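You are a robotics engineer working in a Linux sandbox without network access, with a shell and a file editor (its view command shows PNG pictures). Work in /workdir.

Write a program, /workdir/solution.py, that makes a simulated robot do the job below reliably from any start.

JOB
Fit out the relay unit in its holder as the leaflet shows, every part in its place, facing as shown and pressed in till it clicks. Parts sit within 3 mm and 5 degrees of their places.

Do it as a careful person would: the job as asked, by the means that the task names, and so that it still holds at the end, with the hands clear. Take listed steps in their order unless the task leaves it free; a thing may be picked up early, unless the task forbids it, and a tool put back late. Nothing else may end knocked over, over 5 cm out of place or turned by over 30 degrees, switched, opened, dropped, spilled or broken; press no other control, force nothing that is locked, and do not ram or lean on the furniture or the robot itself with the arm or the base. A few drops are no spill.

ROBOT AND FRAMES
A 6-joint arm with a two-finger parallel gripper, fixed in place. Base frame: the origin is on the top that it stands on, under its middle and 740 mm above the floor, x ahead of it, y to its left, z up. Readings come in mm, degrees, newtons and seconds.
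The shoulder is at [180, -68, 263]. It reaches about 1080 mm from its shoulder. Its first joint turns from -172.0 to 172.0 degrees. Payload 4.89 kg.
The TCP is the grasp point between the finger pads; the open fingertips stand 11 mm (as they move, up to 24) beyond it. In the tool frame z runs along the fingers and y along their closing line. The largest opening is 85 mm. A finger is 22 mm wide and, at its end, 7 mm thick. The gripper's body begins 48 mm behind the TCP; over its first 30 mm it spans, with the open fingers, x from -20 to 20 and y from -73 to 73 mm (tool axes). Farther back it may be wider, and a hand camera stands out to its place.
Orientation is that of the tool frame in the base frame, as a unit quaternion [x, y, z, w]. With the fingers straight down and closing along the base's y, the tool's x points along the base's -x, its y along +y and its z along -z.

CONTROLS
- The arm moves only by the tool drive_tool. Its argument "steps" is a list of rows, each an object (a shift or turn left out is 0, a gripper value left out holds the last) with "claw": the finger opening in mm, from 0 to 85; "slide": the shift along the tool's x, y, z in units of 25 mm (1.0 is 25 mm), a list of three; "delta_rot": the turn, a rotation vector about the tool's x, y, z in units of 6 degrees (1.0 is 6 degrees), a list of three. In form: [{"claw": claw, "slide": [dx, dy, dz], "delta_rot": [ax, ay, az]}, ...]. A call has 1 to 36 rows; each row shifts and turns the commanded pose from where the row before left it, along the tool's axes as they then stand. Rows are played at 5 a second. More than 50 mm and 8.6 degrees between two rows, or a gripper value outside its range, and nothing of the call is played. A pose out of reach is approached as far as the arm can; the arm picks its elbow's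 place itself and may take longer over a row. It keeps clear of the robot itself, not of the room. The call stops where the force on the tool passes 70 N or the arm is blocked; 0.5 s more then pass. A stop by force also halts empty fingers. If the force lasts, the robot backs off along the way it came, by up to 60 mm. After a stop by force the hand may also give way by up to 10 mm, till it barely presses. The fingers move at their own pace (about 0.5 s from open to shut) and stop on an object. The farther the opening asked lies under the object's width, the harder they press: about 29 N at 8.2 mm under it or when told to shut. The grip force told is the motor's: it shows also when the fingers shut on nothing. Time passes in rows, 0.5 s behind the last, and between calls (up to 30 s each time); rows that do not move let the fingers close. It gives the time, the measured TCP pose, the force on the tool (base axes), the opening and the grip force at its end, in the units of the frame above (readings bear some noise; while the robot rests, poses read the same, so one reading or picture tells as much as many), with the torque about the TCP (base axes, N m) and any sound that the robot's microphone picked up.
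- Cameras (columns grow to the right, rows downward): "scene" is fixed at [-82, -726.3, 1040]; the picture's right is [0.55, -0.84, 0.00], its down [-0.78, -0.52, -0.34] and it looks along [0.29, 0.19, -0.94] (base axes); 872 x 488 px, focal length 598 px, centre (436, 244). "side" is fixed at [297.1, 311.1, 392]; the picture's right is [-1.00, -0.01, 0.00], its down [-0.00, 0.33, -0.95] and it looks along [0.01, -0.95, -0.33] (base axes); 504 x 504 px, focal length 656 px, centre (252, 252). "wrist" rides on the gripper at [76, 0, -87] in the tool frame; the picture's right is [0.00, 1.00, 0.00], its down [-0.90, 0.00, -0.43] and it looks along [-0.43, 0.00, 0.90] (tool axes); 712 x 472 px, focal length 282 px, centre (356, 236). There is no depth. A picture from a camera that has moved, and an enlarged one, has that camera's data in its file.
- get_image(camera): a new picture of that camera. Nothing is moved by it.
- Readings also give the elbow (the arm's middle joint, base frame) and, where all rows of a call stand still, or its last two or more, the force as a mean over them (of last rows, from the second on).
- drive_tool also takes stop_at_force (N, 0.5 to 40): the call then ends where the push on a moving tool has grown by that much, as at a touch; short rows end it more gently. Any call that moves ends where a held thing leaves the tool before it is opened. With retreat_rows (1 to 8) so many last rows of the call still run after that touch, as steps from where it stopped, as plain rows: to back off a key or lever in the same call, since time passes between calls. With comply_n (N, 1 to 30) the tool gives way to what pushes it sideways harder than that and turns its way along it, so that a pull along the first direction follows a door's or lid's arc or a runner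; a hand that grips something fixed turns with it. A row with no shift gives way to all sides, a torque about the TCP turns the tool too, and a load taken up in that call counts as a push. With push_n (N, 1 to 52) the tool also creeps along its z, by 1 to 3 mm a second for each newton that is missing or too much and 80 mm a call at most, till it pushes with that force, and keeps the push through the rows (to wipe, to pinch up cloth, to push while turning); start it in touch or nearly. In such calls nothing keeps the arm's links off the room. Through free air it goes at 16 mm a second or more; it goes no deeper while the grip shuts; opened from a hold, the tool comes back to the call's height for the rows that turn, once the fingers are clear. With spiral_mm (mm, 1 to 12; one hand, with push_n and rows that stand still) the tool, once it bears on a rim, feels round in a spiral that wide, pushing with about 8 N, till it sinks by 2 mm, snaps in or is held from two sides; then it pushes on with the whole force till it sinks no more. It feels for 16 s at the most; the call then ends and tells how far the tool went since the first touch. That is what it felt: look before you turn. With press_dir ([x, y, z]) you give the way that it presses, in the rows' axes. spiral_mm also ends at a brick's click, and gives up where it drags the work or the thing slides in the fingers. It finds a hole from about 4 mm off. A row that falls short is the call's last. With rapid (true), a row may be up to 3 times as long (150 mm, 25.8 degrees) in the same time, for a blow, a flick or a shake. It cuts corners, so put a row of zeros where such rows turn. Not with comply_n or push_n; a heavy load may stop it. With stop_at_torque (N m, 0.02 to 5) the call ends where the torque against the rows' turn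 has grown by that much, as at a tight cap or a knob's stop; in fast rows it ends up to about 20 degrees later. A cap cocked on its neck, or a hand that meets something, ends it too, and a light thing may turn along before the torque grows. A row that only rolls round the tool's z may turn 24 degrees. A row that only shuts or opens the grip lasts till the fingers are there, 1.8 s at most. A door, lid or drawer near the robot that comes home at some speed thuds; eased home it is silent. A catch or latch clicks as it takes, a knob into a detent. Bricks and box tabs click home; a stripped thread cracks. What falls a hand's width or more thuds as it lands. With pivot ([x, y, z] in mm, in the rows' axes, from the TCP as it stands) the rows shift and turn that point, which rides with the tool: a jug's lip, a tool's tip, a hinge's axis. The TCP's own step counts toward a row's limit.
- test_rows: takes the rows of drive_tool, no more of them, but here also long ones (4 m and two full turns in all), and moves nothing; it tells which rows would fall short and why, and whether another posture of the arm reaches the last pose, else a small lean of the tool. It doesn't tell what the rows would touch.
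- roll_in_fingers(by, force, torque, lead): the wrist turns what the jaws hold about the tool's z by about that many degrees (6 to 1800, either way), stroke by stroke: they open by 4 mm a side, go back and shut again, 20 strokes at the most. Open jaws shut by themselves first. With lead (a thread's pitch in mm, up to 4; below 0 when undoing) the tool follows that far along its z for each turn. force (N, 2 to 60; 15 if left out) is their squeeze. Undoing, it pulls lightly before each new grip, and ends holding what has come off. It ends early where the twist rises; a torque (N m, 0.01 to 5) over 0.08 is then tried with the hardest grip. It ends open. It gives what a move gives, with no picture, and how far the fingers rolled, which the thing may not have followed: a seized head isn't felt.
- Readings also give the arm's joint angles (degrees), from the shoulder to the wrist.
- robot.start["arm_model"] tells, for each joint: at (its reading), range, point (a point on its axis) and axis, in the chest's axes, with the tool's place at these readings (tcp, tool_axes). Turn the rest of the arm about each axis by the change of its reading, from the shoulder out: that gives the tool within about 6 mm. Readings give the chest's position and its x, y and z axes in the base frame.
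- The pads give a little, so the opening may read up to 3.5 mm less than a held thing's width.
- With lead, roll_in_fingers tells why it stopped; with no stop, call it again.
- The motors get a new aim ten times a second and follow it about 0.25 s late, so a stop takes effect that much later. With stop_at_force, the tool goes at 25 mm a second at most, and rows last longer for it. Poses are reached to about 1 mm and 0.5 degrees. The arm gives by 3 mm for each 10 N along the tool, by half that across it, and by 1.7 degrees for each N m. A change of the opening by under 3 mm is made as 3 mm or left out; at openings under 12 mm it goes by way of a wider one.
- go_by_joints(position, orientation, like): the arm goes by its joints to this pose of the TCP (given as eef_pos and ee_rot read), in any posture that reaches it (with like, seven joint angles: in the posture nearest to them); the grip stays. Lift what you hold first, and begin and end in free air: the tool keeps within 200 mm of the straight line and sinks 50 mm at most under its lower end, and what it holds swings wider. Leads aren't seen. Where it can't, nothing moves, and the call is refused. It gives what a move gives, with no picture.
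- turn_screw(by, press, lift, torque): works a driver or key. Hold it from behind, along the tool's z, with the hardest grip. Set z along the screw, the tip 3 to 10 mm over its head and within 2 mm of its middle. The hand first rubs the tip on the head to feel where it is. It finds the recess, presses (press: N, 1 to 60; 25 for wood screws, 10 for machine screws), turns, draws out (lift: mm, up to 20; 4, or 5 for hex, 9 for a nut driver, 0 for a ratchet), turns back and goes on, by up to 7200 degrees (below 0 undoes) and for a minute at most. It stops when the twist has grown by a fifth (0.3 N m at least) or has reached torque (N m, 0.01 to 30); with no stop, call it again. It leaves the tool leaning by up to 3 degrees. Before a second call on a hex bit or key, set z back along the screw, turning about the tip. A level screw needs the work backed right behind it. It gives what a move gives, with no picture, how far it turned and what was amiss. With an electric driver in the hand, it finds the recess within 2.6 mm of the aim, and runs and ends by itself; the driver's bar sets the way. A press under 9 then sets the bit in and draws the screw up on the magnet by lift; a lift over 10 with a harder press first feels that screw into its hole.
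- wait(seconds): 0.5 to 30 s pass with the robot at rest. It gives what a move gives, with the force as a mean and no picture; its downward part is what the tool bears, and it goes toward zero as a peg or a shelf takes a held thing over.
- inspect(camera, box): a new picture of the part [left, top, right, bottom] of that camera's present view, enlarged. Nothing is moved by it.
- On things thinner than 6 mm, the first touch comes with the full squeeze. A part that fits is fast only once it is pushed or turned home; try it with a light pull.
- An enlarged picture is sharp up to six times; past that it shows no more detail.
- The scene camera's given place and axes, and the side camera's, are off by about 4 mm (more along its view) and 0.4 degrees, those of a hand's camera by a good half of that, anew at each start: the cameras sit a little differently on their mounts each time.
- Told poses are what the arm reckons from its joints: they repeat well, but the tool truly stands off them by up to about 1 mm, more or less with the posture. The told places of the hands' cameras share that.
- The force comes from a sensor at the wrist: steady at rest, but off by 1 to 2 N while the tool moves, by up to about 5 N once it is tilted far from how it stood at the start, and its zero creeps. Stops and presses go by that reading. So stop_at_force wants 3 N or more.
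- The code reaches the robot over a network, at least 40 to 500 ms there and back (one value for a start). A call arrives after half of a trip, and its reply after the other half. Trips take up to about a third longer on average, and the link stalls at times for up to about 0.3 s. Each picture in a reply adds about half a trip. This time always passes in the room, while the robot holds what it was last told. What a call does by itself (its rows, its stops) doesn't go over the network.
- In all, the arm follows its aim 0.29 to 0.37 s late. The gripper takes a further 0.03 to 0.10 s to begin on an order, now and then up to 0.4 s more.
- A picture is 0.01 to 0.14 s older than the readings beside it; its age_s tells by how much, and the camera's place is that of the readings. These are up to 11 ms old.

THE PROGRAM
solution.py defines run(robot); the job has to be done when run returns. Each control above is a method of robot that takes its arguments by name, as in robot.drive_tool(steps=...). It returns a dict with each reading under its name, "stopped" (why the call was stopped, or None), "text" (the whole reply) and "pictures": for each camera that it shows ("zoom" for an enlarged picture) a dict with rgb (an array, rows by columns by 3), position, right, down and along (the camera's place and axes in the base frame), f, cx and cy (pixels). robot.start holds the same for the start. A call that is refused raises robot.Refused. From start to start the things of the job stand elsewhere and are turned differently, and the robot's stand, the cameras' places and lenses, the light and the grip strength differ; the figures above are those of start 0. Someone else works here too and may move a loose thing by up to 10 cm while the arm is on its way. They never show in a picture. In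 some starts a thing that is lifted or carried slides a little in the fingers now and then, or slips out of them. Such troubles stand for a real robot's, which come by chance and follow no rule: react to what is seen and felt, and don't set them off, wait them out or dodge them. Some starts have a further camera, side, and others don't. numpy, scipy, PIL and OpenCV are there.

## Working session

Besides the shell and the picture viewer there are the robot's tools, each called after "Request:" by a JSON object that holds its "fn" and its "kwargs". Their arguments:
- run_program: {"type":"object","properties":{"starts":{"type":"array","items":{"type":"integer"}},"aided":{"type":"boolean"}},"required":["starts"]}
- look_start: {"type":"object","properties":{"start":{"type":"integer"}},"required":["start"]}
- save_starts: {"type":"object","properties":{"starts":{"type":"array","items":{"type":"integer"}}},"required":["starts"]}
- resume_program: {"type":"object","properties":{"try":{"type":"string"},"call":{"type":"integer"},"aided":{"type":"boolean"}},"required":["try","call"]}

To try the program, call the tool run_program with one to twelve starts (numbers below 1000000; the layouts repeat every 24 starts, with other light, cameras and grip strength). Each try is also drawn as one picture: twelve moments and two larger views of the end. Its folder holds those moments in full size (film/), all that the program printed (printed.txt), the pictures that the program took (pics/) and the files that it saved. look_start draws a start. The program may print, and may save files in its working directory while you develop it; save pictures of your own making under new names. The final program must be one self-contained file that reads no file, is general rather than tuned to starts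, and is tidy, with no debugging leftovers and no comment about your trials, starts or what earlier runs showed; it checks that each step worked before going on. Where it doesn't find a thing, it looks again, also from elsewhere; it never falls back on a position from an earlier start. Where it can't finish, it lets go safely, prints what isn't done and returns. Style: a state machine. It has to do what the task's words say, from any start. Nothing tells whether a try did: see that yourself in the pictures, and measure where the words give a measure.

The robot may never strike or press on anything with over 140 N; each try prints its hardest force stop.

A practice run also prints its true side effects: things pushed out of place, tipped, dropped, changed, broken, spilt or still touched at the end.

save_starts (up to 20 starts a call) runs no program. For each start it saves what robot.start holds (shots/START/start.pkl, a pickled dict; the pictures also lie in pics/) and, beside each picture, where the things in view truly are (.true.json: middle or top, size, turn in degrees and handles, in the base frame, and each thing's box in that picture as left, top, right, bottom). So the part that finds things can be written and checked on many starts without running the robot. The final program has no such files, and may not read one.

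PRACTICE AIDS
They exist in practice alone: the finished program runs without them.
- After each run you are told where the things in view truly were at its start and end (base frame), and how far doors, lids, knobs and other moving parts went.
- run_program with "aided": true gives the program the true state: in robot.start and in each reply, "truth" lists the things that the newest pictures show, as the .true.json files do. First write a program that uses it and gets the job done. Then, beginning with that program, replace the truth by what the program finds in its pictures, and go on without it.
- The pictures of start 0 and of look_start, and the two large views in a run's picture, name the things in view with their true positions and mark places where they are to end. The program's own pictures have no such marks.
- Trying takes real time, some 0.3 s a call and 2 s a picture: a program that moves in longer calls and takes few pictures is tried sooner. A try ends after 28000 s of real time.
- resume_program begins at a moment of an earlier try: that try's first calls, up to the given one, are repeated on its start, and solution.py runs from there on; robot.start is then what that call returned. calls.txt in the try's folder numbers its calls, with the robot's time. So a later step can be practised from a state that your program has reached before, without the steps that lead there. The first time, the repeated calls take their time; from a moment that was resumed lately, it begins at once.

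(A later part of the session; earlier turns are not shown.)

```bash
cd /workdir && ls && wc -l main.py src/* dev_hooks.py && cat build.sh && tail -8 solution.py
```

```text
__pycache__
ba.pkl
ba.py
ba2.py
base_explore.py
board.pkl
brief.sh
build.sh
cal.pkl
dev_hooks.py
dots.pkl
ed.py
fitboard.py
fitdims.py
fitparts.py
fitparts2.py
inhand.py
lg.py
lib.py
m0.npy
main.py
mont.py
old
parts0.pkl
parts1.pkl
pics
runs
shots
show.py
solution.py
src
start0
stats.py
stats2.py
t1.py
t10.py
t11.py
t12.py
t13.py
t14.py
t15.py
t16.py
t17.py
t18.py
t19.py
t2.py
t20.py
t21.py
t22.py
t23.py
t24.py
t25.py
t26.py
t27.py
t28.py
t29.py
t3.py
t30.py
t4.py
t5.py
t6.py
t7.py
t8.py
t9.py
v
x_job.py
x_lift.py
x_survey.py
  480 main.py
  303 src/a_geometry.py
  172 src/b_things.py
  396 src/c_vision.py
  198 src/d_arm.py
  214 src/e_plan.py
  113 dev_hooks.py
 1876 total
#!/bin/bash
# usage: build.sh main.py [final]
cd /workdir
if [ "$2" = final ]; then cat src/[a-e]_*.py $1 | grep -v '  # dev$' > solution.py
else cat src/[a-e]_*.py $1 dev_hooks.py > solution.py; fi
python3 -m py_compile solution.py && wc -l solution.py
            job.run()
        else:
            _run(spy)
    except _Enough:
        pass
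    finally:
        _pickle.dump(_LOG, open('log.pkl', 'wb'))
_DROPS = [s.name for s in STEPS[5:]]; _FIRST = _DROPS[:]; _UPTO = 8
```

```bash
cd /workdir && cat main.py
```

```text
# --------------------------------------------------------------------------------------
# The job
# --------------------------------------------------------------------------------------

SEEN, SURELY_SEEN = 0.45, 0.58
PUSHES = (15, 25, 35, 45)
TRIES_A_STEP = 36
KINDS = sorted(dict.fromkeys(step.kind for step in STEPS), key=lambda kind: -kind.shape.radius)


class State(Enum):
    FIND_UNIT = auto()
    MEASURE = auto()
    SURVEY = auto()
    CHOOSE = auto()
    SEARCH = auto()
    READ_RATING = auto()
    FIND_ROOM = auto()
    DRAG = auto()
    APPROACH = auto()
    GRASP = auto()
    CARRY = auto()
    SET_DOWN = auto()
    ALIGN = auto()
    PRESS = auto()
    RELEASE = auto()
    TAMP = auto()
    RECOVER = auto()
    LEAVE = auto()
    END = auto()


# Where to go on after trouble in a state; from all others it is RECOVER.
AFTER_TROUBLE = {State.FIND_UNIT: State.FIND_UNIT, State.MEASURE: State.FIND_UNIT,
                 State.SURVEY: State.SURVEY, State.SEARCH: State.SURVEY, State.LEAVE: State.END}


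def surround(place, shape, margin):
    """Points round the shape, for framing a picture."""
    corners = carry(place, shape.corners)
    return np.concatenate([corners + margin * np.array([x, y, 0]) for x, y in rectangle(2, 2)])


def square(middle, side):
    return middle + np.c_[rectangle(side, side), np.zeros(4)]


class Job:
    """The state machine. Each state is the method of that name, and returns the next state."""

    def __init__(self, robot):
        self.robot, self.arm = robot, Arm(robot)
        self.bench, self.fitted, self.tries = None, [], 0
        self.part = self.move = self.in_hand = self.gripped = self.last_seen = None
        self.ruled_out, self.clicks = [], 0

    def run(self):
        state = State.FIND_UNIT
        while state is not State.END:
            _say('>>', state.name, STEPS[min(len(self.fitted), len(STEPS) - 1)].name)  # dev
            try:
                state = getattr(self, state.name.lower())()
            except (Trouble, self.robot.Refused) as trouble:
                print(f"Trouble in {state.name}: {trouble}")
                self.tries += 1
                state = AFTER_TROUBLE.get(state, State.RECOVER)
            if self.tries >= TRIES_A_STEP and state is not State.END:
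                state = State.LEAVE
        if len(self.fitted) < len(STEPS):
            print("Not done:", ", ".join(f"{step.kind.name} at {step.name}" for step in STEPS[len(self.fitted):]))

    @property
    def step(self):
        return STEPS[len(self.fitted)]

    @property
    def seat(self):
        return self.bench.board @ self.step.seat

    # ---- Moving and looking ----

    def raised(self, tool, level=CLEAR_HEIGHT):
        """The tool pose, lifted till the hand and its load are above the level."""
        bottom = lowest(tool, hand_shape(round(self.arm.opening)))
        if self.in_hand is not None:
            bottom = min(bottom, lowest(tool @ self.in_hand, self.part.kind.shape))
        return shifted(tool, UP * max(0.0, level - bottom))

    def route(self, target):
        return self.raised(self.arm.place), self.raised(target), target

    def passable(self, *stations):
        poses = self.arm.way(stations)
        return all(map(self.bench.spares_leaflet, poses[1:])) and self.arm.can_go(poses)

    def go(self, *stations, **options):
        if not self.arm.move(*stations, **options):
            raise Trouble(self.arm.reply["stopped"] or "the arm fell short")

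    def look(self, points):
        view = self.arm.look(points, self.bench.bodies(but=self.part))
        _tag(bench=_dump(self.bench), step=self.step.name, opening=self.arm.opening, mount=self.arm.mount, cast=self.arm.cast, in_hand=self.in_hand, board=self.bench.board, place=self.part and self.part.place)  # dev
        return view

    def see(self, points, distance, **wishes):
        """Goes to where the camera sees the points, and takes a picture of them."""
        for tool in self.bench.vantages(points.mean(axis=0), distance, **wishes)[:12]:
            if self.passable(*self.route(tool)):
                self.go(*self.route(tool))
                return self.look(points)
        raise Trouble("no way to a viewpoint")

    # ---- Finding things ----

    def find_unit(self):
        """Finds the board from afar, then the trays and the leaflet from above it."""
        arm = self.arm
        table = pose(arm.links.shoulder * (1, 1, 0))
        views = View(self.robot.get_image(camera="scene")["pictures"]["scene"]), arm.look()
        guesses = [guess for view in views for guess in Sweep([view], table, (950, 950), 6, 140).best(BOARD_AFAR, np.eye(4), 12)]
        _, board = max(guesses, key=lambda guess: guess[0] - sum(apart(guess[1], wrong)[0] < 60 for wrong in self.ruled_out))
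        above = viewpoint(carry(board, (0, 50, 0)), heading(board[:3, 1]), 15 - 10 * (self.tries % 3), 450)
        swing = arm.links.swing(above[:3, 3]) - arm.links.swing(arm.place[:3, 3])
        high = shifted(arm.place, UP * max(0.0, 320 - arm.place[2, 3]))
        for share in (0, 0.2, 0.35, 0.5, 0.75):
            if arm.can_go(arm.way((arm.links.swung(high, share * swing), above))):
                self.go(arm.links.swung(high, share * swing), above, opening=12)
                break
        view = arm.look()
        _tag(tag='over')  # dev
        score, nearer = Sweep([view], board, (80, 80), 3, 140).best(BOARD_AFAR, np.eye(4), 1)[0]
        if score < 0.5:
            self.ruled_out.append(board)
            raise Trouble("the relay unit isn't there")
        board = nearer
        scores, trays = zip(*Sweep([view], board, (450, 250), 6, 170).best(TRAY_AFAR, np.eye(4), 2, (-90, 90)))
        _say('board', score, 'trays', scores)  # dev
        if min(scores) < 0.5:
            raise Trouble("a tray doesn't show")
        arm.cast = view.cast = colour_cast(view, trays)
        view.blockers += [(board, BOARD_BODY)] + [(tray, TRAY_AFAR) for tray in trays]
        _, leaflet = Sweep([view], board @ pose((0, 190, 0)), (200, 90), 4, 220).best(LEAFLET_FOOT, np.eye(4), 1, (-30, 30))[0]
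        _say('leaflet', _short(inverse(board) @ leaflet))  # dev
        self.bench = Bench(arm.links, board, trays, leaflet, self.fitted)
        return State.MEASURE

    def measure(self):
        """Looks at the board from several sides, for its exact place and the camera's."""
        bench, views = self.bench, []
        for along, side, pitch, distance in ((0, 0, 25, 260), (-50, 0, -5, 160), (50, -90, -12, 170),
                                             (-40, -90, 20, 170), (0, -140, 15, 200)):
            tool = viewpoint(carry(bench.board, (along, 0, 25)), heading(bench.board[:3, 1]) + side, pitch, distance)
            if self.passable(*self.route(tool)):
                self.go(*self.route(tool))
                views.append(self.look(surround(bench.board, BOARD, 6)))
        if len(views) < 3:
            raise Trouble("too few views of the board")
        board, mount = calibrate(views, bench.board)
        _say('board', _short(board), 'mount', _short(mount), 'cast', self.arm.cast, len(views), support(views, BOARD, board))  # dev
        if support(views, BOARD, board) < 0.5:
            raise Trouble("the sockets don't show clearly")
        bench.board, self.arm.mount = board, mount
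        return State.SURVEY

    def survey(self):
        """Notes what stands in the trays."""
        bench = self.bench
        self.part, bench.parts = None, []
        sweeps = [Sweep([self.see(carry(tray, TRAY.corners * (1, 1, 3)), 290)], tray, (105, 130), 2, 75)
                  for tray in sorted(bench.trays, key=lambda tray: -np.linalg.norm(tray[:2, 3]))]
        for kind in KINDS:
            for score, place in self.sightings(sweeps, kind, [shifted(kind.upright, TRAY_FLOOR * UP)]):
                if score > SURELY_SEEN and bench.missing(kind) and bench.is_free(kind, place):
                    bench.parts.append(Part(kind, kind.handiest(place, bench.board)))
                    _say('found', kind.name, round(score, 2), _short(bench.parts[-1].place))  # dev
        stands = [pinpoint(sweep.views, FUSE_STAND, sweep.best(FUSE_STAND, pose(TRAY_FLOOR * UP), 1)[0][1], 9) for sweep in sweeps]
        _say('stand', [round(score, 2) for score, _ in stands])  # dev
        bench.stands = [stand for score, stand in stands if score > SEEN]
        return State.CHOOSE

    def sightings(self, sweeps, kind, rests):
        """The (merit, place) at which the sweeps' pictures may show a part of this kind, the best first."""
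        roughs = best_first((score, rough, sweep) for sweep, rest in product(sweeps, rests)
                            for score, rough in sweep.best(kind.shape, rest, 4) if score > 0.3 and self.bench.is_free(kind, rough))
        return best_first(pinpoint(sweep.views, kind.shape, rough, 9, spins=(0, 180)) for _, rough, sweep in roughs[:12])

    def search(self):
        """Looks for a part of the kind that is due: where it was last, then farther off."""
        bench, kind, examined = self.bench, self.step.kind, []
        self.part = None
        for spot in bench.search_spots(self.last_seen):
            view = self.see(square(spot, 260), 290, pitch=15, side=(0, -70, 70)[3 * self.tries // TRIES_A_STEP])
            _tag(tag='search')  # dev
            floors = [TRAY_FLOOR] + [SOCKET_RIM] * bool(np.linalg.norm(spot - bench.board[:3, 3]) < 220)
            rests = [shifted(rest, floor * UP) for floor in floors for rest in [kind.upright, *kind.rests]]
            found = self.sightings([Sweep([view], pose(spot), (160, 160), 2, 80)], kind, rests)
            _say('search', [(round(m, 2), _short(p)) for m, p in found[:4]])  # dev
            for score, place in found[:4]:
                middle = carry(place, kind.shape.middle)
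                if score > 0.3 and all(np.linalg.norm((middle - other)[:2]) > 15 for other in examined):
                    examined.append(middle)
                    if self.examine(kind, middle):
                        return State.CHOOSE
        self.tries += TRIES_A_STEP // 3
        raise Trouble(f"no {kind.name} is to be seen")

    def examine(self, kind, near):
        """Looks at a spot from three sides, and notes the part if it lies there."""
        views, points = [], square(near, 2 * kind.shape.radius + 40)
        for pitch, side in ((11, 0), (-15, -60), (-15, 60)):
            views.append(self.see(points, 170 + kind.shape.radius, pitch=pitch, side=side, unlike=views))
            _tag(tag='close', near=near)  # dev
        score, place = locate(views, kind, near)
        _say('close', round(score, 2), _short(place), place[2, :3], lowest(place, kind.shape))  # dev
        if score > SEEN and self.bench.is_free(kind, place):
            self.bench.parts.append(Part(kind, kind.handiest(place, self.bench.board)))
            return True
        return False

    def find_room(self):
        """Finds a bare stretch of the table in front of the board, on which to turn a part over."""
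        patch = np.moveaxis(np.mgrid[-55:56:2.5, -55:56:2.5, 0:1], 0, -1)[:, :, 0]
        for along in (0, -80, 80):
            spot = self.bench.board @ pose((along, -170, 0))
            unevenness = clutter(self.see(carry(spot, square(np.zeros(3), 120)), 260), carry(spot, patch))
            _say('clutter', unevenness)  # dev
            if unevenness < 1.5:
                self.bench.bare_spot = spot
                return State.CHOOSE
        raise Trouble("the table in front of the board isn't bare")

    def forget_part(self, near):
        self.bench.parts.remove(self.part)
        self.part, self.in_hand, self.last_seen = None, None, near

    # ---- Taking a part ----

    def choose(self):
        """Picks the part for the step that is due, and the next move for it."""
        bench, kind = self.bench, self.step.kind
        if bench.missing(kind):
            return State.SEARCH
        self.tries += 1
        for self.part in sorted(bench.loose(kind), key=lambda part: (not part.stands, apart(part.place, bench.board)[0])):
            if not self.part.facing_known and self.part.place[2, 2] > -0.5:
                return State.READ_RATING
            if self.part.stands and self.plan(halts=()):
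                return State.APPROACH
        if bench.bare_spot is None:
            return State.FIND_ROOM
        halts = [bench.bare_spot @ flat_pose(0, 0, 0, yaw) @ rest for rest in kind.rests for yaw in range(0, 360, 45)]
        return State.APPROACH if self.plan(halts) else State.DRAG

    def plan(self, halts):
        """Takes up the best move for the part that the arm can make, if there is any."""
        for self.move in islice(Planner(self.bench, self.part, self.seat, halts).first_moves(), 12):
            start, end = self.part.place @ self.move.tool, self.move.goal @ self.move.tool
            if self.passable(*self.route(start), self.raised(start, 90), self.raised(end, 90), end):
                _say('grasp', self.part.kind.name, _short(self.part.place), 'pitch', round(pitch_of(start)), round(pitch_of(end)), 'yaw', round(heading(start[:3, 1]) - 90), 'w', self.move.width, 'z', _short(self.move.tool)[:3], 'last', self.move.last, 'goal up', self.move.goal[2, :3])  # dev
                return True
        return False

    def drag(self):
        """Draws a part that the jaws can't get round into the open, with the shut fingers on its top."""
        arm, part = self.arm, self.part
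        for tool, shift in islice(Planner(self.bench, part, self.seat).drags(), 20):
            if self.passable(*self.route(tool), shifted(tool, shift)):
                _say('drag', _short(tool), round(pitch_of(tool)), shift)  # dev
                self.go(*self.route(shifted(tool, 10 * UP)), opening=0)
                if arm.touch(shifted(tool, -3 * UP), 3):
                    arm.push(4, [STILL] * 2 + rows_along(arm.links.path(arm.place, shifted(arm.place, shift), 3)))
                arm.move(self.raised(arm.place))
                self.forget_part(part.middle + shift)
                return State.SEARCH
        self.forget_part(part.middle)
        self.tries += TRIES_A_STEP // 3
        raise Trouble(f"no way to get at the {part.kind.name}")

    def confirm(self, view):
        """Corrects the part's place by the picture; tells whether it was nearly right."""
        part, kind = self.part, self.part.kind
        score, place = pinpoint([view], kind.shape, part.place, 10, spins=(0, 180))
        place = kind.turned_like(place, part.place)
        _say('hover', round(score, 2), _short(inverse(part.place) @ place))  # dev
        if score < SEEN:
            self.forget_part(part.middle)
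            raise Trouble(f"the {kind.name} isn't where it was")
        distance, angle = apart(part.place, place)
        part.place = place
        return distance < 4 and angle < 6

    def read_rating(self):
        """Looks at a fuse's top, as only the rating on it tells which way the fuse faces."""
        part = self.part
        wishes = {} if part.stands else {"pitch": -40, "side": heading(part.place[:3, 2]) - heading(-self.bench.board[:3, 1])}
        view = self.see(surround(*part.body, 16), 160, **wishes)
        self.confirm(view)
        _say('nought', nought_side(view, part.place))  # dev
        if nought_side(view, part.place) < 0:
            part.place = part.place @ flat_pose(0, 0, 0, 180)
        part.facing_known = True
        return State.CHOOSE

    def approach(self):
        """Hovers over the part and makes sure of its place."""
        self.go(*self.route(self.raised(self.part.place @ self.move.tool)), opening=self.move.pick_opening)
        return State.GRASP if self.confirm(self.look(surround(*self.part.body, 16))) else State.CHOOSE

    def grasp(self):
        """Lowers the fingers round the part, checks that it is between them, and shuts them."""
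        arm, part, shape = self.arm, self.part, self.part.kind.shape
        tool = part.place @ self.move.tool
        self.go(self.raised(tool), shifted(tool, 25 * UP))
        arm.move(tool, step=8, stop_at_force=8)
        view = self.look(surround(*part.body, 6))
        place = fit([view], shape, part.place, (1, 1, 0.2, 0.2, 0.2, 2), (1.0, 0.7, 0.5), pose(part.middle))
        _say('at', round(merit([view], shape, place), 2), _short(inverse(part.place) @ place), 'tool off', _short(inverse(place @ self.move.tool) @ arm.place))  # dev
        if merit([view], shape, place) < 0.8 * SEEN or not arm.is_at(tool, 3.0):
            self.forget_part(part.middle)
            raise Trouble(f"the {part.kind.name} isn't between the fingers")
        part.place, in_hand = place, inverse(arm.place) @ place
        arm.grip(0)
        if not -3.6 < arm.opening - self.move.width < 1.5:
            arm.grip(self.move.pick_opening)
            self.forget_part(part.middle)
            raise Trouble(f"the grip on the {part.kind.name} is amiss")
        self.in_hand, self.gripped, self.clicks = in_hand, in_hand, arm.clicks
        return State.CARRY

    def holds(self):
        return self.in_hand is not None and self.arm.opening > self.move.width - 3.6

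    def check_grip(self):
        if not self.holds():
            raise Trouble(f"the {self.part.kind.name} slipped from the fingers")

    def carry(self):
        _mishap(self)  # dev
        self.go(*self.route(self.raised(self.move.goal @ inverse(self.in_hand))), step=30)
        self.check_grip()
        return State.ALIGN if self.move.last else State.SET_DOWN

    def sight_in_hand(self, points):
        """Measures the part in the fingers, in a picture that shows the points too."""
        arm, shape = self.arm, self.part.kind.shape
        view = self.look(np.r_[surround(arm.place @ self.in_hand, shape, 8), points])
        share, place = find_in_hand(view, shape, arm.place, self.gripped)
        _say('held', round(share, 2), (carry(inverse(arm.place) @ place, shape.middle) - carry(self.gripped, shape.middle)).round(1), turn_of(inverse(arm.place) @ place @ inverse(self.gripped)).round(1))  # dev
        self.in_hand = inverse(arm.place) @ place
        view.blockers.append((place, shape))
        return view

    def let_go(self, place):
        """Opens the fingers, with the part at this place, and rises clear of it."""
        self.arm.grip(self.move.release_opening)
        self.part.place, self.in_hand = place, None
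        self.arm.move(self.raised(self.arm.place, CLEAR_HEIGHT + 5))

    def lower_onto(self, place):
        """Lowers the part till it touches down at the place."""
        tool = place @ inverse(self.in_hand)
        self.arm.move(self.raised(tool), shifted(tool, 8 * UP), step=15)
        self.arm.touch(shifted(tool, -UP), 3)

    def set_down(self):
        """Puts the part on the table, to take it anew with a better grasp."""
        self.sight_in_hand(np.empty((0, 3)))
        self.lower_onto(self.move.goal)
        self.check_grip()
        _say('down', _short(inverse(self.move.goal) @ self.arm.place @ self.in_hand))  # dev
        self.let_go(self.move.goal)
        return State.CHOOSE

    # ---- Fitting it ----

    def sight_socket(self):
        """Measures the part in the fingers and the board under it; returns the tool's pose that seats the part."""
        view = self.sight_in_hand(carry(self.seat, square(5 * UP, 75)))
        board = fit([view], BOARD, self.bench.board, (0.7, 0.7, 0.3, 0.05, 0.05, 0.2), (1.2, 0.8, 0.5), self.seat)
        _say('board', round(support([view], BOARD, board), 2), _short(inverse(self.seat) @ board @ self.step.seat))  # dev
        self.bench.board = board
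        return self.seat @ inverse(self.in_hand)

    def align(self):
        """Brings the part's foot just over its socket."""
        tool = self.sight_socket()
        self.go(self.raised(tool), shifted(tool, (self.step.depth + 8) * UP), step=15)
        self.check_grip()
        self.arm.settle(shifted(self.sight_socket(), (self.step.depth + 4) * UP))
        return State.PRESS

    def clicked(self):
        return self.arm.clicks > self.clicks

    def press(self):
        """Feels for the socket, then pushes harder by stages till the part clicks or slides in the fingers."""
        arm = self.arm
        tool = self.seat @ inverse(self.in_hand)
        arm.touch(shifted(tool, -UP), 4)
        _say('touch', _short(inverse(self.seat) @ arm.place @ self.in_hand))  # dev
        for force in PUSHES:
            if self.clicked() or arm.place[2, 3] < tool[2, 3] - 1.5:
                break
            self.check_grip()
            arm.push(force)
            _say('push', force, _short(inverse(self.seat) @ arm.place @ self.in_hand))  # dev
            if force > 20 and arm.place[2, 3] > tool[2, 3] + 4.5 and not self.clicked():
                arm.push(force, spiral_mm=4)
                print(self.step.name, 'spiral', _short(inverse(self.seat) @ arm.place @ self.in_hand))  # dev
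                if arm.place[2, 3] > tool[2, 3] + 4.5 and not self.clicked():
                    raise Trouble(f"the {self.part.kind.name} didn't enter its socket")
        return State.RELEASE

    def release(self):
        """Eases the push, lets go, and looks at how the part sits."""
        shape = self.part.kind.shape
        self.arm.push(2)
        self.let_go(self.seat)
        view = self.look(surround(self.seat, shape, 10))
        place = fit([view], shape, self.seat, (0.4, 0.4, 3, 1, 1, 1), (2, 1.5, 1.0, 0.7, 0.5))
        seen, (distance, angle) = support([view], shape, place) > SURELY_SEEN, apart(place, self.seat)
        _say('seated', round(support([view], shape, place), 2), _short(inverse(self.seat) @ place))  # dev
        if not seen and not self.clicked():
            self.forget_part(self.seat[:3, 3])
            raise Trouble(f"the {self.step.kind.name} doesn't stand in its socket")
        return self.step_done() if self.clicked() and not (seen and (distance > 2 or angle > 4)) else State.TAMP

    def tamp(self):
        """Presses on the part's top with the shut fingers, till it clicks."""
        arm, kind = self.arm, self.part.kind
        tool = pose(carry(self.seat, kind.top) + fingertip(0) * UP, tool_axes(heading(self.seat[:3, 1])))
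        self.go(*self.route(self.raised(tool, CLEAR_HEIGHT + 5)), opening=0)
        arm.touch(shifted(tool, -UP), 4, step=3)
        for force in PUSHES:
            arm.push(force)
            _say('tamp', force, arm.place[2, 3] - tool[2, 3])  # dev
            if self.clicked() and arm.place[2, 3] < tool[2, 3] + 1:
                break
        home = self.clicked() or abs(arm.place[2, 3] - tool[2, 3]) < 1
        arm.move(self.raised(arm.place, CLEAR_HEIGHT + 5))
        if not home:
            self.forget_part(self.seat[:3, 3])
            raise Trouble(f"the {kind.name} doesn't click in")
        return self.step_done()

    def step_done(self):
        self.forget_part(None)
        self.fitted.append(self.step)
        self.tries = 0
        return State.CHOOSE if len(self.fitted) < len(STEPS) else State.LEAVE

    # ---- When something has gone wrong, and the end ----

    def recover(self):
        """Goes on from what the hand now holds."""
        if self.in_hand is not None:
            self.arm.grip(0)
            if self.clicked():
                return State.RELEASE
            if self.holds():
                return State.CARRY
            self.forget_part((self.arm.place @ self.in_hand)[:3, 3])
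        self.arm.move(self.raised(self.arm.place))
        return State.CHOOSE

    def leave(self):
        """Puts back a part that is still held, and takes the hand away."""
        if self.holds():
            if not self.clicked():
                self.arm.move(self.raised(self.arm.place))
                self.lower_onto(self.part.place)
            self.let_go(self.part.place)
        self.arm.move(self.raised(self.arm.place, 150))
        return State.END


def run(robot):
    Job(robot).run()
```

```bash
cd /workdir && cat src/e_plan.py src/d_arm.py
```

```text
# --------------------------------------------------------------------------------------
# What is known of the bench, and choosing grasps and views on it
# --------------------------------------------------------------------------------------

CLEAR_HEIGHT = 60.0
LEAST_PITCH, MOST_PITCH = -33, 67

# Room for the hand, ample or tight: the jaws' play round a part, the margins to the side and
# below, and the cost of making do with it.
ROOMS = (9.0, 2, 2.0, 0.0), (5.0, 1, 0.9, 4.0)


class Part:
    def __init__(self, kind, place):
        self.kind, self.place, self.facing_known = kind, place, not kind.rack

    @property
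    def body(self):
        return self.place, self.kind.shape

    @property
    def middle(self):
        return carry(self.place, self.kind.shape.middle)

    @property
    def stands(self):
        return self.place[2, 2] > 0.95


def pitch_of(axes):
    return np.degrees(np.arctan2(axes[2, 0], -axes[2, 2]))


def opened(width, play):
    return round(max(width + play, 13.0))


def underside(axes, *openings):
    """Points on the hand's lower side, from the TCP, as high up as things on the bench reach."""
    found = []
    for opening in openings:
        shape = hand_shape(round(opening))
        found += [shape.points[np.minimum(shape.left @ axes[2], shape.right @ axes[2]) < -0.2],
                  shape.spots[shape.facing @ axes[2] < -0.2]]
    points = np.concatenate(found) @ axes.T
    return points[points[:, 2] < points[:, 2].min() + CLEAR_HEIGHT].astype(np.float32)


class Hold:
    """The jaws at one turn round a part: the tool's axes and the places that it may have, in the
    part's frame, so that the pads lie on the part's body and on nothing else of it."""

    def __init__(self, shape, axis, box, side, angle):
        closing = side * np.eye(3)[axis]
        middle, half = box.mean(axis=1), np.diff(box, axis=1)[:, 0] / 2
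        pointing = turn(closing * angle) @ np.eye(3)[axis - 1]
        self.axes, self.width = np.c_[np.cross(closing, pointing), closing, pointing], 2 * half[axis]
        face = np.insert(np.mgrid[-7:8, -7:8].reshape(2, -1).T / 7.5, axis, 0, axis=1) * half @ self.axes
        points = (shape.points - middle) @ self.axes
        proud = points[np.abs(points[:, 1]) > half[axis] + 0.7]
        places, costs = [], []
        for offset in range(-12, 13, 3):
            stop = proud[np.abs(proud[:, 0] - offset) < 12, 2].min(initial=np.inf) - 1.8
            depths = np.arange(min(face[:, 2].max() + 1, points[:, 2].min() + 18.5, stop), face[:, 2].min(), -0.75)
            covered = (np.abs(face[:, 0] - offset) < 10.5) & (face[:, 2] < depths[:, None] - 0.5)
            for depth, area in zip(depths, covered.mean(axis=1) * 4 * np.prod(half) / half[axis]):
                if area > 8:
                    places.append(middle + self.axes @ (offset, 0, depth - fingertip(self.width)))
                    costs.append(self.width / 10 + 100 / area + abs(offset) / 15)
        self.places, self.costs = np.reshape(places, (-1, 3)), np.array(costs)


@lru_cache(maxsize=None)
def holds_of(kind):
    holds = [Hold(kind.shape, axis, box, side, angle)
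             for (axis, box), side, angle in product(kind.grips, (1, -1), range(0, 360, 5)) if np.ptp(box[axis]) < 70]
    return [hold for hold in holds if len(hold.costs)]


class Move:
    """Taking a part with the tool at 'tool' in its frame, and putting it at the goal."""

    def __init__(self, tool, width, goal, openings, last):
        self.tool, self.width, self.goal, self.last = tool, width, goal, last
        self.pick_opening, self.release_opening = openings


class Bench:
    """The places of the board, the trays, the leaflet, the fuse stand and the loose parts."""

    def __init__(self, links, board, trays, leaflet, fitted):
        self.links, self.board, self.trays, self.leaflet = links, board, trays, leaflet
        self.fitted, self.parts, self.stands, self.bare_spot = fitted, [], [], None

    def loose(self, kind):
        return [part for part in self.parts if part.kind is kind]

    def missing(self, kind):
        return sum(step.kind is kind for step in STEPS if step not in self.fitted) - len(self.loose(kind))

    def bodies(self, but=None):
        seated = [(self.board @ step.seat, step.kind.shape) for step in self.fitted]
        return seated + [part.body for part in self.parts if part is not but]

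    def is_free(self, kind, place):
        return all(gap((place, kind.shape), body) > -2.5 for body in self.bodies())

    def search_spots(self, first):
        """Points on the table from over which the whole bench shows; the nearest to 'first' lead."""
        spots = [tray[:3, 3] for tray in self.trays] + list(carry(self.board, [(0, 20, 0), (-130, -170, 0), (130, -170, 0)]))
        if first is not None:
            spots = sorted([first, *spots], key=lambda spot: np.linalg.norm(spot - first))
        return [spot * (1, 1, 0) for spot in spots]

    def relief(self, but=None):
        fixed = [(self.board, BOARD_BODY), (self.leaflet, LEAFLET)] + [(tray, TRAY) for tray in self.trays]
        return Relief(self.board[:3, 3], fixed + [(stand, FUSE_STAND) for stand in self.stands] + self.bodies(but))

    def spares_leaflet(self, tool):
        """Whether the wrist and the upper hand keep off the leaflet; the relief answers for the fingers."""
        back, (stand,) = inverse(self.leaflet), LEAFLET.solids
        hand, wrist = carry(back @ tool, hand_shape(WIDEST // 2).points[::4]), carry(back, self.links.posture(tool)[2:])
        return stand.depth(hand[hand[:, 2] > 40]).max() < 0 and stand.depth(wrist).max() < -60

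    def strain(self, tool):
        """What it costs to have the tool there; infinite if the arm can't, or would meet the leaflet."""
        return self.links.strain(tool) if self.spares_leaflet(tool) else np.inf

    def effort(self, tool):
        """What it costs to work with the tool there, and to come down to there from above."""
        if not LEAST_PITCH < pitch_of(tool) < MOST_PITCH or abs(tool[2, 1]) > 0.55:
            return np.inf
        lean = abs(pitch_of(tool)) / 20 + 5 * abs(tool[2, 1]) + max(0.0, tool[:3, 0] @ self.board[:3, 1])
        return lean + max(self.strain(tool), self.strain(shifted(tool, CLEAR_HEIGHT * UP)))

    def vantages(self, target, distance, pitch=25, side=0, unlike=()):
        """Tool poses from which the camera sees the target, the best first. side turns the camera's
        place round the target, from the board's front; unlike are views to differ from."""
        ways = []
        for swerve, lean in product(range(-150, 181, 30), range(-45, 46, 10)):
            tool = viewpoint(target, heading(self.board[:3, 1]) + side + swerve, lean, distance)
            sight = unit((tool @ CAMERA_ON_TOOL)[:3, 3] - target)
            sameness = sum(max(0.0, sight @ unit(view.eye - target) - 0.88) for view in unlike)
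            ways.append((abs(swerve) / 35 + abs(pitch - lean) / 15 + 60 * sameness + self.strain(tool), tool))
        return [tool for cost, tool in sorted(ways, key=lambda way: way[0]) if np.isfinite(cost)]


class Planner:
    """Finds the cheapest chain of moves that brings a part to its seat, by way of the given halts."""

    A_MOVE = 6.0

    def __init__(self, bench, part, seat, halts=()):
        self.bench, self.part, self.places = bench, part, [part.place, seat, *halts]
        self.holds, self.relief = holds_of(part.kind), bench.relief(part)
        self.reliefs = [self.relief.widened(side) for _, side, _, _ in ROOMS]
        self.owners = np.concatenate([np.full(len(hold.costs), k) for k, hold in enumerate(self.holds)])
        self.spots = np.concatenate([hold.places for hold in self.holds])
        self.own_costs = self.A_MOVE + np.concatenate([hold.costs for hold in self.holds])
        table = [np.concatenate([self.rate(place, hold, place is seat) for hold in self.holds], axis=1) for place in self.places]
        self.costs, self.plays = np.moveaxis(table, 1, 0)

    def rate(self, place, hold, seated):
        """The cost of each of the hold's grasps on the part at this place, and the jaws' play there."""
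        costs, plays = result = np.full((2, len(hold.costs)), np.inf, np.float32)
        axes, spots = place[:3, :3] @ hold.axes, carry(place, hold.places).astype(np.float32)
        effort = self.bench.effort(pose(spots[hold.costs.argmin()], axes))
        if seated:
            effort += max(0.0, abs(pitch_of(axes)) - 30) / 4 + (0 if abs(axes[2, 1]) < 0.1 else np.inf)
        for relief, (play, _, below, cost) in zip(self.reliefs, ROOMS) if np.isfinite(effort) else ():
            play = min(play, 6.0) if seated else play
            fitting = np.isinf(costs) & (relief.headroom(spots, underside(axes, hold.width, opened(hold.width, play))) > below)
            costs[fitting], plays[fitting] = effort + cost, play
        return result

    def first_moves(self):
        """The first move of the best chain; after that, those of the next best, at other turns of the jaws."""
        while True:
            left = np.full(len(self.places), np.inf)
            for _ in range(5):
                left[:2] = np.inf, 0
                onward = self.costs + left[:, None]
                totals = self.costs + self.own_costs + onward.min(axis=0)
                left = totals.min(axis=1)
            if np.isinf(left[0]):
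                return
            grasp = totals[0].argmin()
            hold, goal = self.holds[self.owners[grasp]], onward[:, grasp].argmin()
            openings = [opened(hold.width, play) for play in self.plays[[0, goal], grasp]]
            _say('plan', round(left[0], 1), len(self.places))  # dev
            yield Move(pose(self.spots[grasp], hold.axes), hold.width, self.places[goal], openings, goal == 1)
            self.costs[0, self.owners == self.owners[grasp]] = np.inf

    def drags(self):
        """For a part that the jaws can't get round: the tool's pose with the shut fingers on the
        part, and the shift that draws it to where they can; the best first."""
        part, ways = self.part, []
        for yaw, length in product(range(0, 360, 30), (9, 18, 30)):
            way = np.outer(np.arange(3, length + 1, 3), turn((0, 0, yaw))[:, 0])
            if self.relief.headroom(way, carry(part.place, part.kind.shape.points)).min() > -2:
                cost = min((self.rate(shifted(part.place, way[-1]), hold, False)[0] + hold.costs).min() for hold in self.holds)
                ways.append((min(cost, 50) - length / 10, way))
        own = Relief(part.middle, [part.body])
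        for _, way in sorted(ways, key=lambda way: way[0]):
            tools = []
            for yaw, pitch, aside in product(range(0, 360, 15), range(-30, 31, 15), (0, 1, 2)):
                points, spot = underside(tool_axes(yaw, pitch), 0), part.middle + aside * way[0]
                tip = points[points[:, 2] < points[:, 2].min() + 0.3].mean(axis=0)
                tool = pose((*spot[:2], own.at(spot)) - tip, tool_axes(yaw, pitch))
                if self.reliefs[-1].headroom(tool[:3, 3] + np.r_[0 * way[:1], way], points).min() > 0.3:
                    tools.append((aside + self.bench.effort(tool) + self.bench.effort(shifted(tool, way[-1])), tool))
            yield from ((tool, way[-1]) for cost, tool in sorted(tools, key=lambda option: option[0])[:3] if np.isfinite(cost))


# --------------------------------------------------------------------------------------
# The arm
# --------------------------------------------------------------------------------------

ROW_SHIFT, ROW_TURN, ROWS_A_CALL = 25.0, 6.0, 36
STILL = {"slide": [0.0, 0.0, 0.0]}
FINGERS_DOWN = np.diag([-1.0, 1.0, -1.0])


class Trouble(Exception):
    """Something went otherwise than meant; the state machine decides what follows."""


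def tool_axes(yaw, pitch=0.0):
    """Fingers down, the camera on the side opposite to the heading yaw, and raised by pitch."""
    return turn((0, 0, yaw)) @ FINGERS_DOWN @ turn((0, pitch, 0))


def viewpoint(target, yaw, pitch, distance):
    """The tool pose from which the hand camera sees the target, clear of the fingers."""
    axes = tool_axes(yaw, pitch) @ CAMERA_ON_TOOL[:3, :3]
    sight = axes @ turn((14, 0, 0))[:, 2]
    return pose(np.asarray(target) - distance * sight, axes) @ inverse(CAMERA_ON_TOOL)


def row_between(start, end):
    step = inverse(start) @ end
    return {"slide": (step[:3, 3] / ROW_SHIFT).tolist(), "delta_rot": (turn_of(step) / ROW_TURN).tolist()}


def rows_along(poses):
    return [row_between(a, b) for a, b in zip(poses, poses[1:])]


class Links:
    """The arm's measures, from its model: enough to tell its posture for a pose of the tool."""

    def __init__(self, start):
        model = start["arm_model"]
        points, axes = np.array(model["point"]), unit(model["axis"])
        across = axes[1]
        flat = points - np.outer(points @ across, across)
        self.shoulder = carry(pose(start["chest position"], np.array(start["chest axes"]).T), points[0])
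        self.upper, self.lower = np.linalg.norm(flat[3] - flat[1]), np.linalg.norm(flat[4] - flat[3])
        self.aside = (np.array(model["tcp"]) - points[0]) @ across
        self.wrist = abs((points[6] - points[4]) @ axes[5])
        self.hand = (np.array(model["tcp"]) - points[5]) @ axes[6]

    def centre(self, place):
        return place[:3, 3] - self.hand * place[:3, 2]

    def swung(self, place, angle):
        return pose(self.shoulder) @ flat_pose(0, 0, 0, angle) @ pose(-self.shoulder) @ place

    def swing(self, point):
        """The first joint's angle that brings the arm's plane to the point."""
        offset = point - self.shoulder
        return heading(offset) - np.degrees(np.arcsin(min(1.0, self.aside / np.hypot(*offset[:2]))))

    def posture(self, place):
        """The elbow's bend and the last joint's angle, and the middles of the two wrist joints."""
        centre = self.centre(place)
        across = turn((0, 0, self.swing(centre) + 90))[:, 0]
        inward = unit(np.cross(across, place[:3, 2]))
        joint = centre + self.wrist * inward
        span = np.linalg.norm(joint - self.aside * across - self.shoulder)
        bend = (span ** 2 - self.upper ** 2 - self.lower ** 2) / (2 * self.upper * self.lower)
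        twist = heading((inward @ place[:3, 0], -inward @ place[:3, 1]))
        return np.degrees(np.arccos(np.clip(bend, -1, 1))), twist, centre, joint

    def strain(self, place):
        """Zero for an easy pose, more towards the arm's limits, and infinite beyond them."""
        bend, twist, centre, joint = self.posture(place)
        if not 12 < bend < 158 or abs(twist) > 168 or min(centre[2], joint[2]) < 105:
            return np.inf
        return max(0.0, 28 - bend) / 8 + max(0.0, bend - 148) / 5

    def path(self, start, end, step=45.0, turn_step=8.0):
        """Poses from start to end that swing round the shoulder and never wind up the wrist."""
        def split(place):
            centre = self.centre(place)
            offset, swing = centre - self.shoulder, self.swing(centre)
            yaw = swing - wrapped(swing - heading(place[:3, 1]) + 90)
            tilt = turn_of(tool_axes(yaw).T @ place[:3, :3])
            return np.r_[heading(offset), np.hypot(*offset[:2]), place[2, 3], yaw, tilt]

        def join(values):
            bearing, radius, height, yaw, *tilt = values
            axes = tool_axes(yaw) @ turn(tilt)
            x, y, _ = self.shoulder + turn((0, 0, bearing)) @ (radius, 0, 0) + self.hand * axes[:, 2]
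            return pose((x, y, height), axes)

        ends = split(start), split(end)
        fine = [join(values) for values in np.linspace(*ends, 9)]
        length, angle = 8 * np.max([apart(a, b) for a, b in zip(fine, fine[1:])], axis=0)
        return [join(values) for values in np.linspace(*ends, 2 + int(max(length / step, angle / turn_step)))]


class Arm:
    """The robot, with poses in the frame in which the hand camera's places are told."""

    def __init__(self, robot):
        self.robot, self.links = robot, Links(robot.start)
        picture = robot.start["pictures"]["wrist"]
        self.lens = picture["f"], np.array([picture["cx"], picture["cy"]]), np.array(picture["rgb"].shape[1::-1])
        self.mount, self.cast, self.clicks, self.idle_force = np.eye(4), np.zeros(2), 0, 0.0
        self.offsets = [self.tool_of(picture)[:3, 3] - robot.start["eef_pos"]]
        self.note(robot.start)

    @staticmethod
    def tool_of(picture):
        return camera_pose(picture) @ inverse(CAMERA_ON_TOOL)

    def note(self, reply):
        self.reply, self.opening = reply, reply["opening"]
        self.clicks += any(sound in str(reply.get("heard")) for sound in ("snap", "click"))
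        self.place = pose(reply["eef_pos"] + np.mean(self.offsets, axis=0),
                          Rotation.from_quat(reply["ee_rot"]).as_matrix())
        return reply

    def drive(self, rows, **options):
        """Plays the rows; tells whether all of them were played."""
        for first in range(0, len(rows), ROWS_A_CALL):
            reply = self.note(self.robot.drive_tool(steps=rows[first:first + ROWS_A_CALL], **options))
            if reply["stopped"] or "out of reach" in reply["text"]:
                return False
        return True

    def move(self, *stations, opening=None, step=45.0, **options):
        """Goes by way of the stations; tells whether the last one was reached."""
        rows = []
        for start, end in zip((self.place, *stations), stations):
            if max(apart(start, end)) > 0.01:
                rows += rows_along(self.links.path(start, end, step)) + [STILL]
        if opening is not None:
            rows[:1] = [dict(*rows[:1], claw=float(opening))]
        played = self.drive(rows, **options)
        if played and not self.is_at(stations[-1], 2.5):
            played = self.drive(rows_along(self.links.path(self.place, stations[-1], step)) + [STILL], **options)
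        return played and self.is_at(stations[-1], 4.0)

    def is_at(self, target, within):
        distance, angle = apart(self.place, target)
        return distance < within and angle < 0.8 * within

    def way(self, stations):
        """A few poses along the way through the stations."""
        poses = [self.place]
        for station in stations:
            poses += self.links.path(poses[-1], station, 90.0, 30.0)[1:]
        return poses

    def can_go(self, poses):
        """Asks whether the arm can pass these poses without meeting itself."""
        try:
            return not self.robot.test_rows(steps=rows_along(poses)).get("would fall short")
        except self.robot.Refused:
            return False

    def settle(self, target, within=0.5):
        """Takes out what is left between the tool and the target."""
        for _ in range(2):
            if self.is_at(target, within) or not self.move(target):
                break

    def grip(self, opening):
        self.drive([{"claw": float(opening)}, STILL, STILL])

    def touch(self, target, force, step=1.2):
        """Goes gently from free air towards the target; tells whether it met something."""
        self.idle_force = self.reply["force"][2]
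        self.move(target, step=step, stop_at_force=force)
        return bool(self.reply["stopped"])

    def push(self, force, rows=(STILL,) * 5, **options):
        """Presses straight down through the rows."""
        self.drive(list(rows), push_n=float(np.clip(force + self.idle_force, 1, 52)), press_dir=(-self.place[2, :3]).tolist(), **options)

    def look(self, points=None, blockers=()):
        """A picture from the hand camera, enlarged so that it just holds the points."""
        focal, centre, size = self.lens
        if points is None:
            reply = self.robot.get_image(camera="wrist")
        else:
            local = carry(inverse(self.place @ CAMERA_ON_TOOL @ self.mount), points)
            pixels = np.clip(local[:, :2] / np.maximum(local[:, 2:], 1.0) * focal + centre, 0, size)
            low, high = pixels.min(axis=0), pixels.max(axis=0)
            half = size / 2 * np.clip(np.max((high - low) / size), 1 / 6, 1.0)
            middle = np.clip((low + high) / 2, half, size - half)
            box = [int(round(side)) for side in np.r_[middle - half, middle + half]]
            reply = self.robot.inspect(camera="wrist", box=box)
        picture = reply["pictures"]["wrist" if points is None else "zoom"]
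        self.place = self.tool_of(picture)
        self.offsets.append(self.place[:3, 3] - self.reply["eef_pos"])
        hand = self.place, hand_shape(round(self.opening))
        return View(picture, self.mount, self.cast, [hand, *blockers])
```

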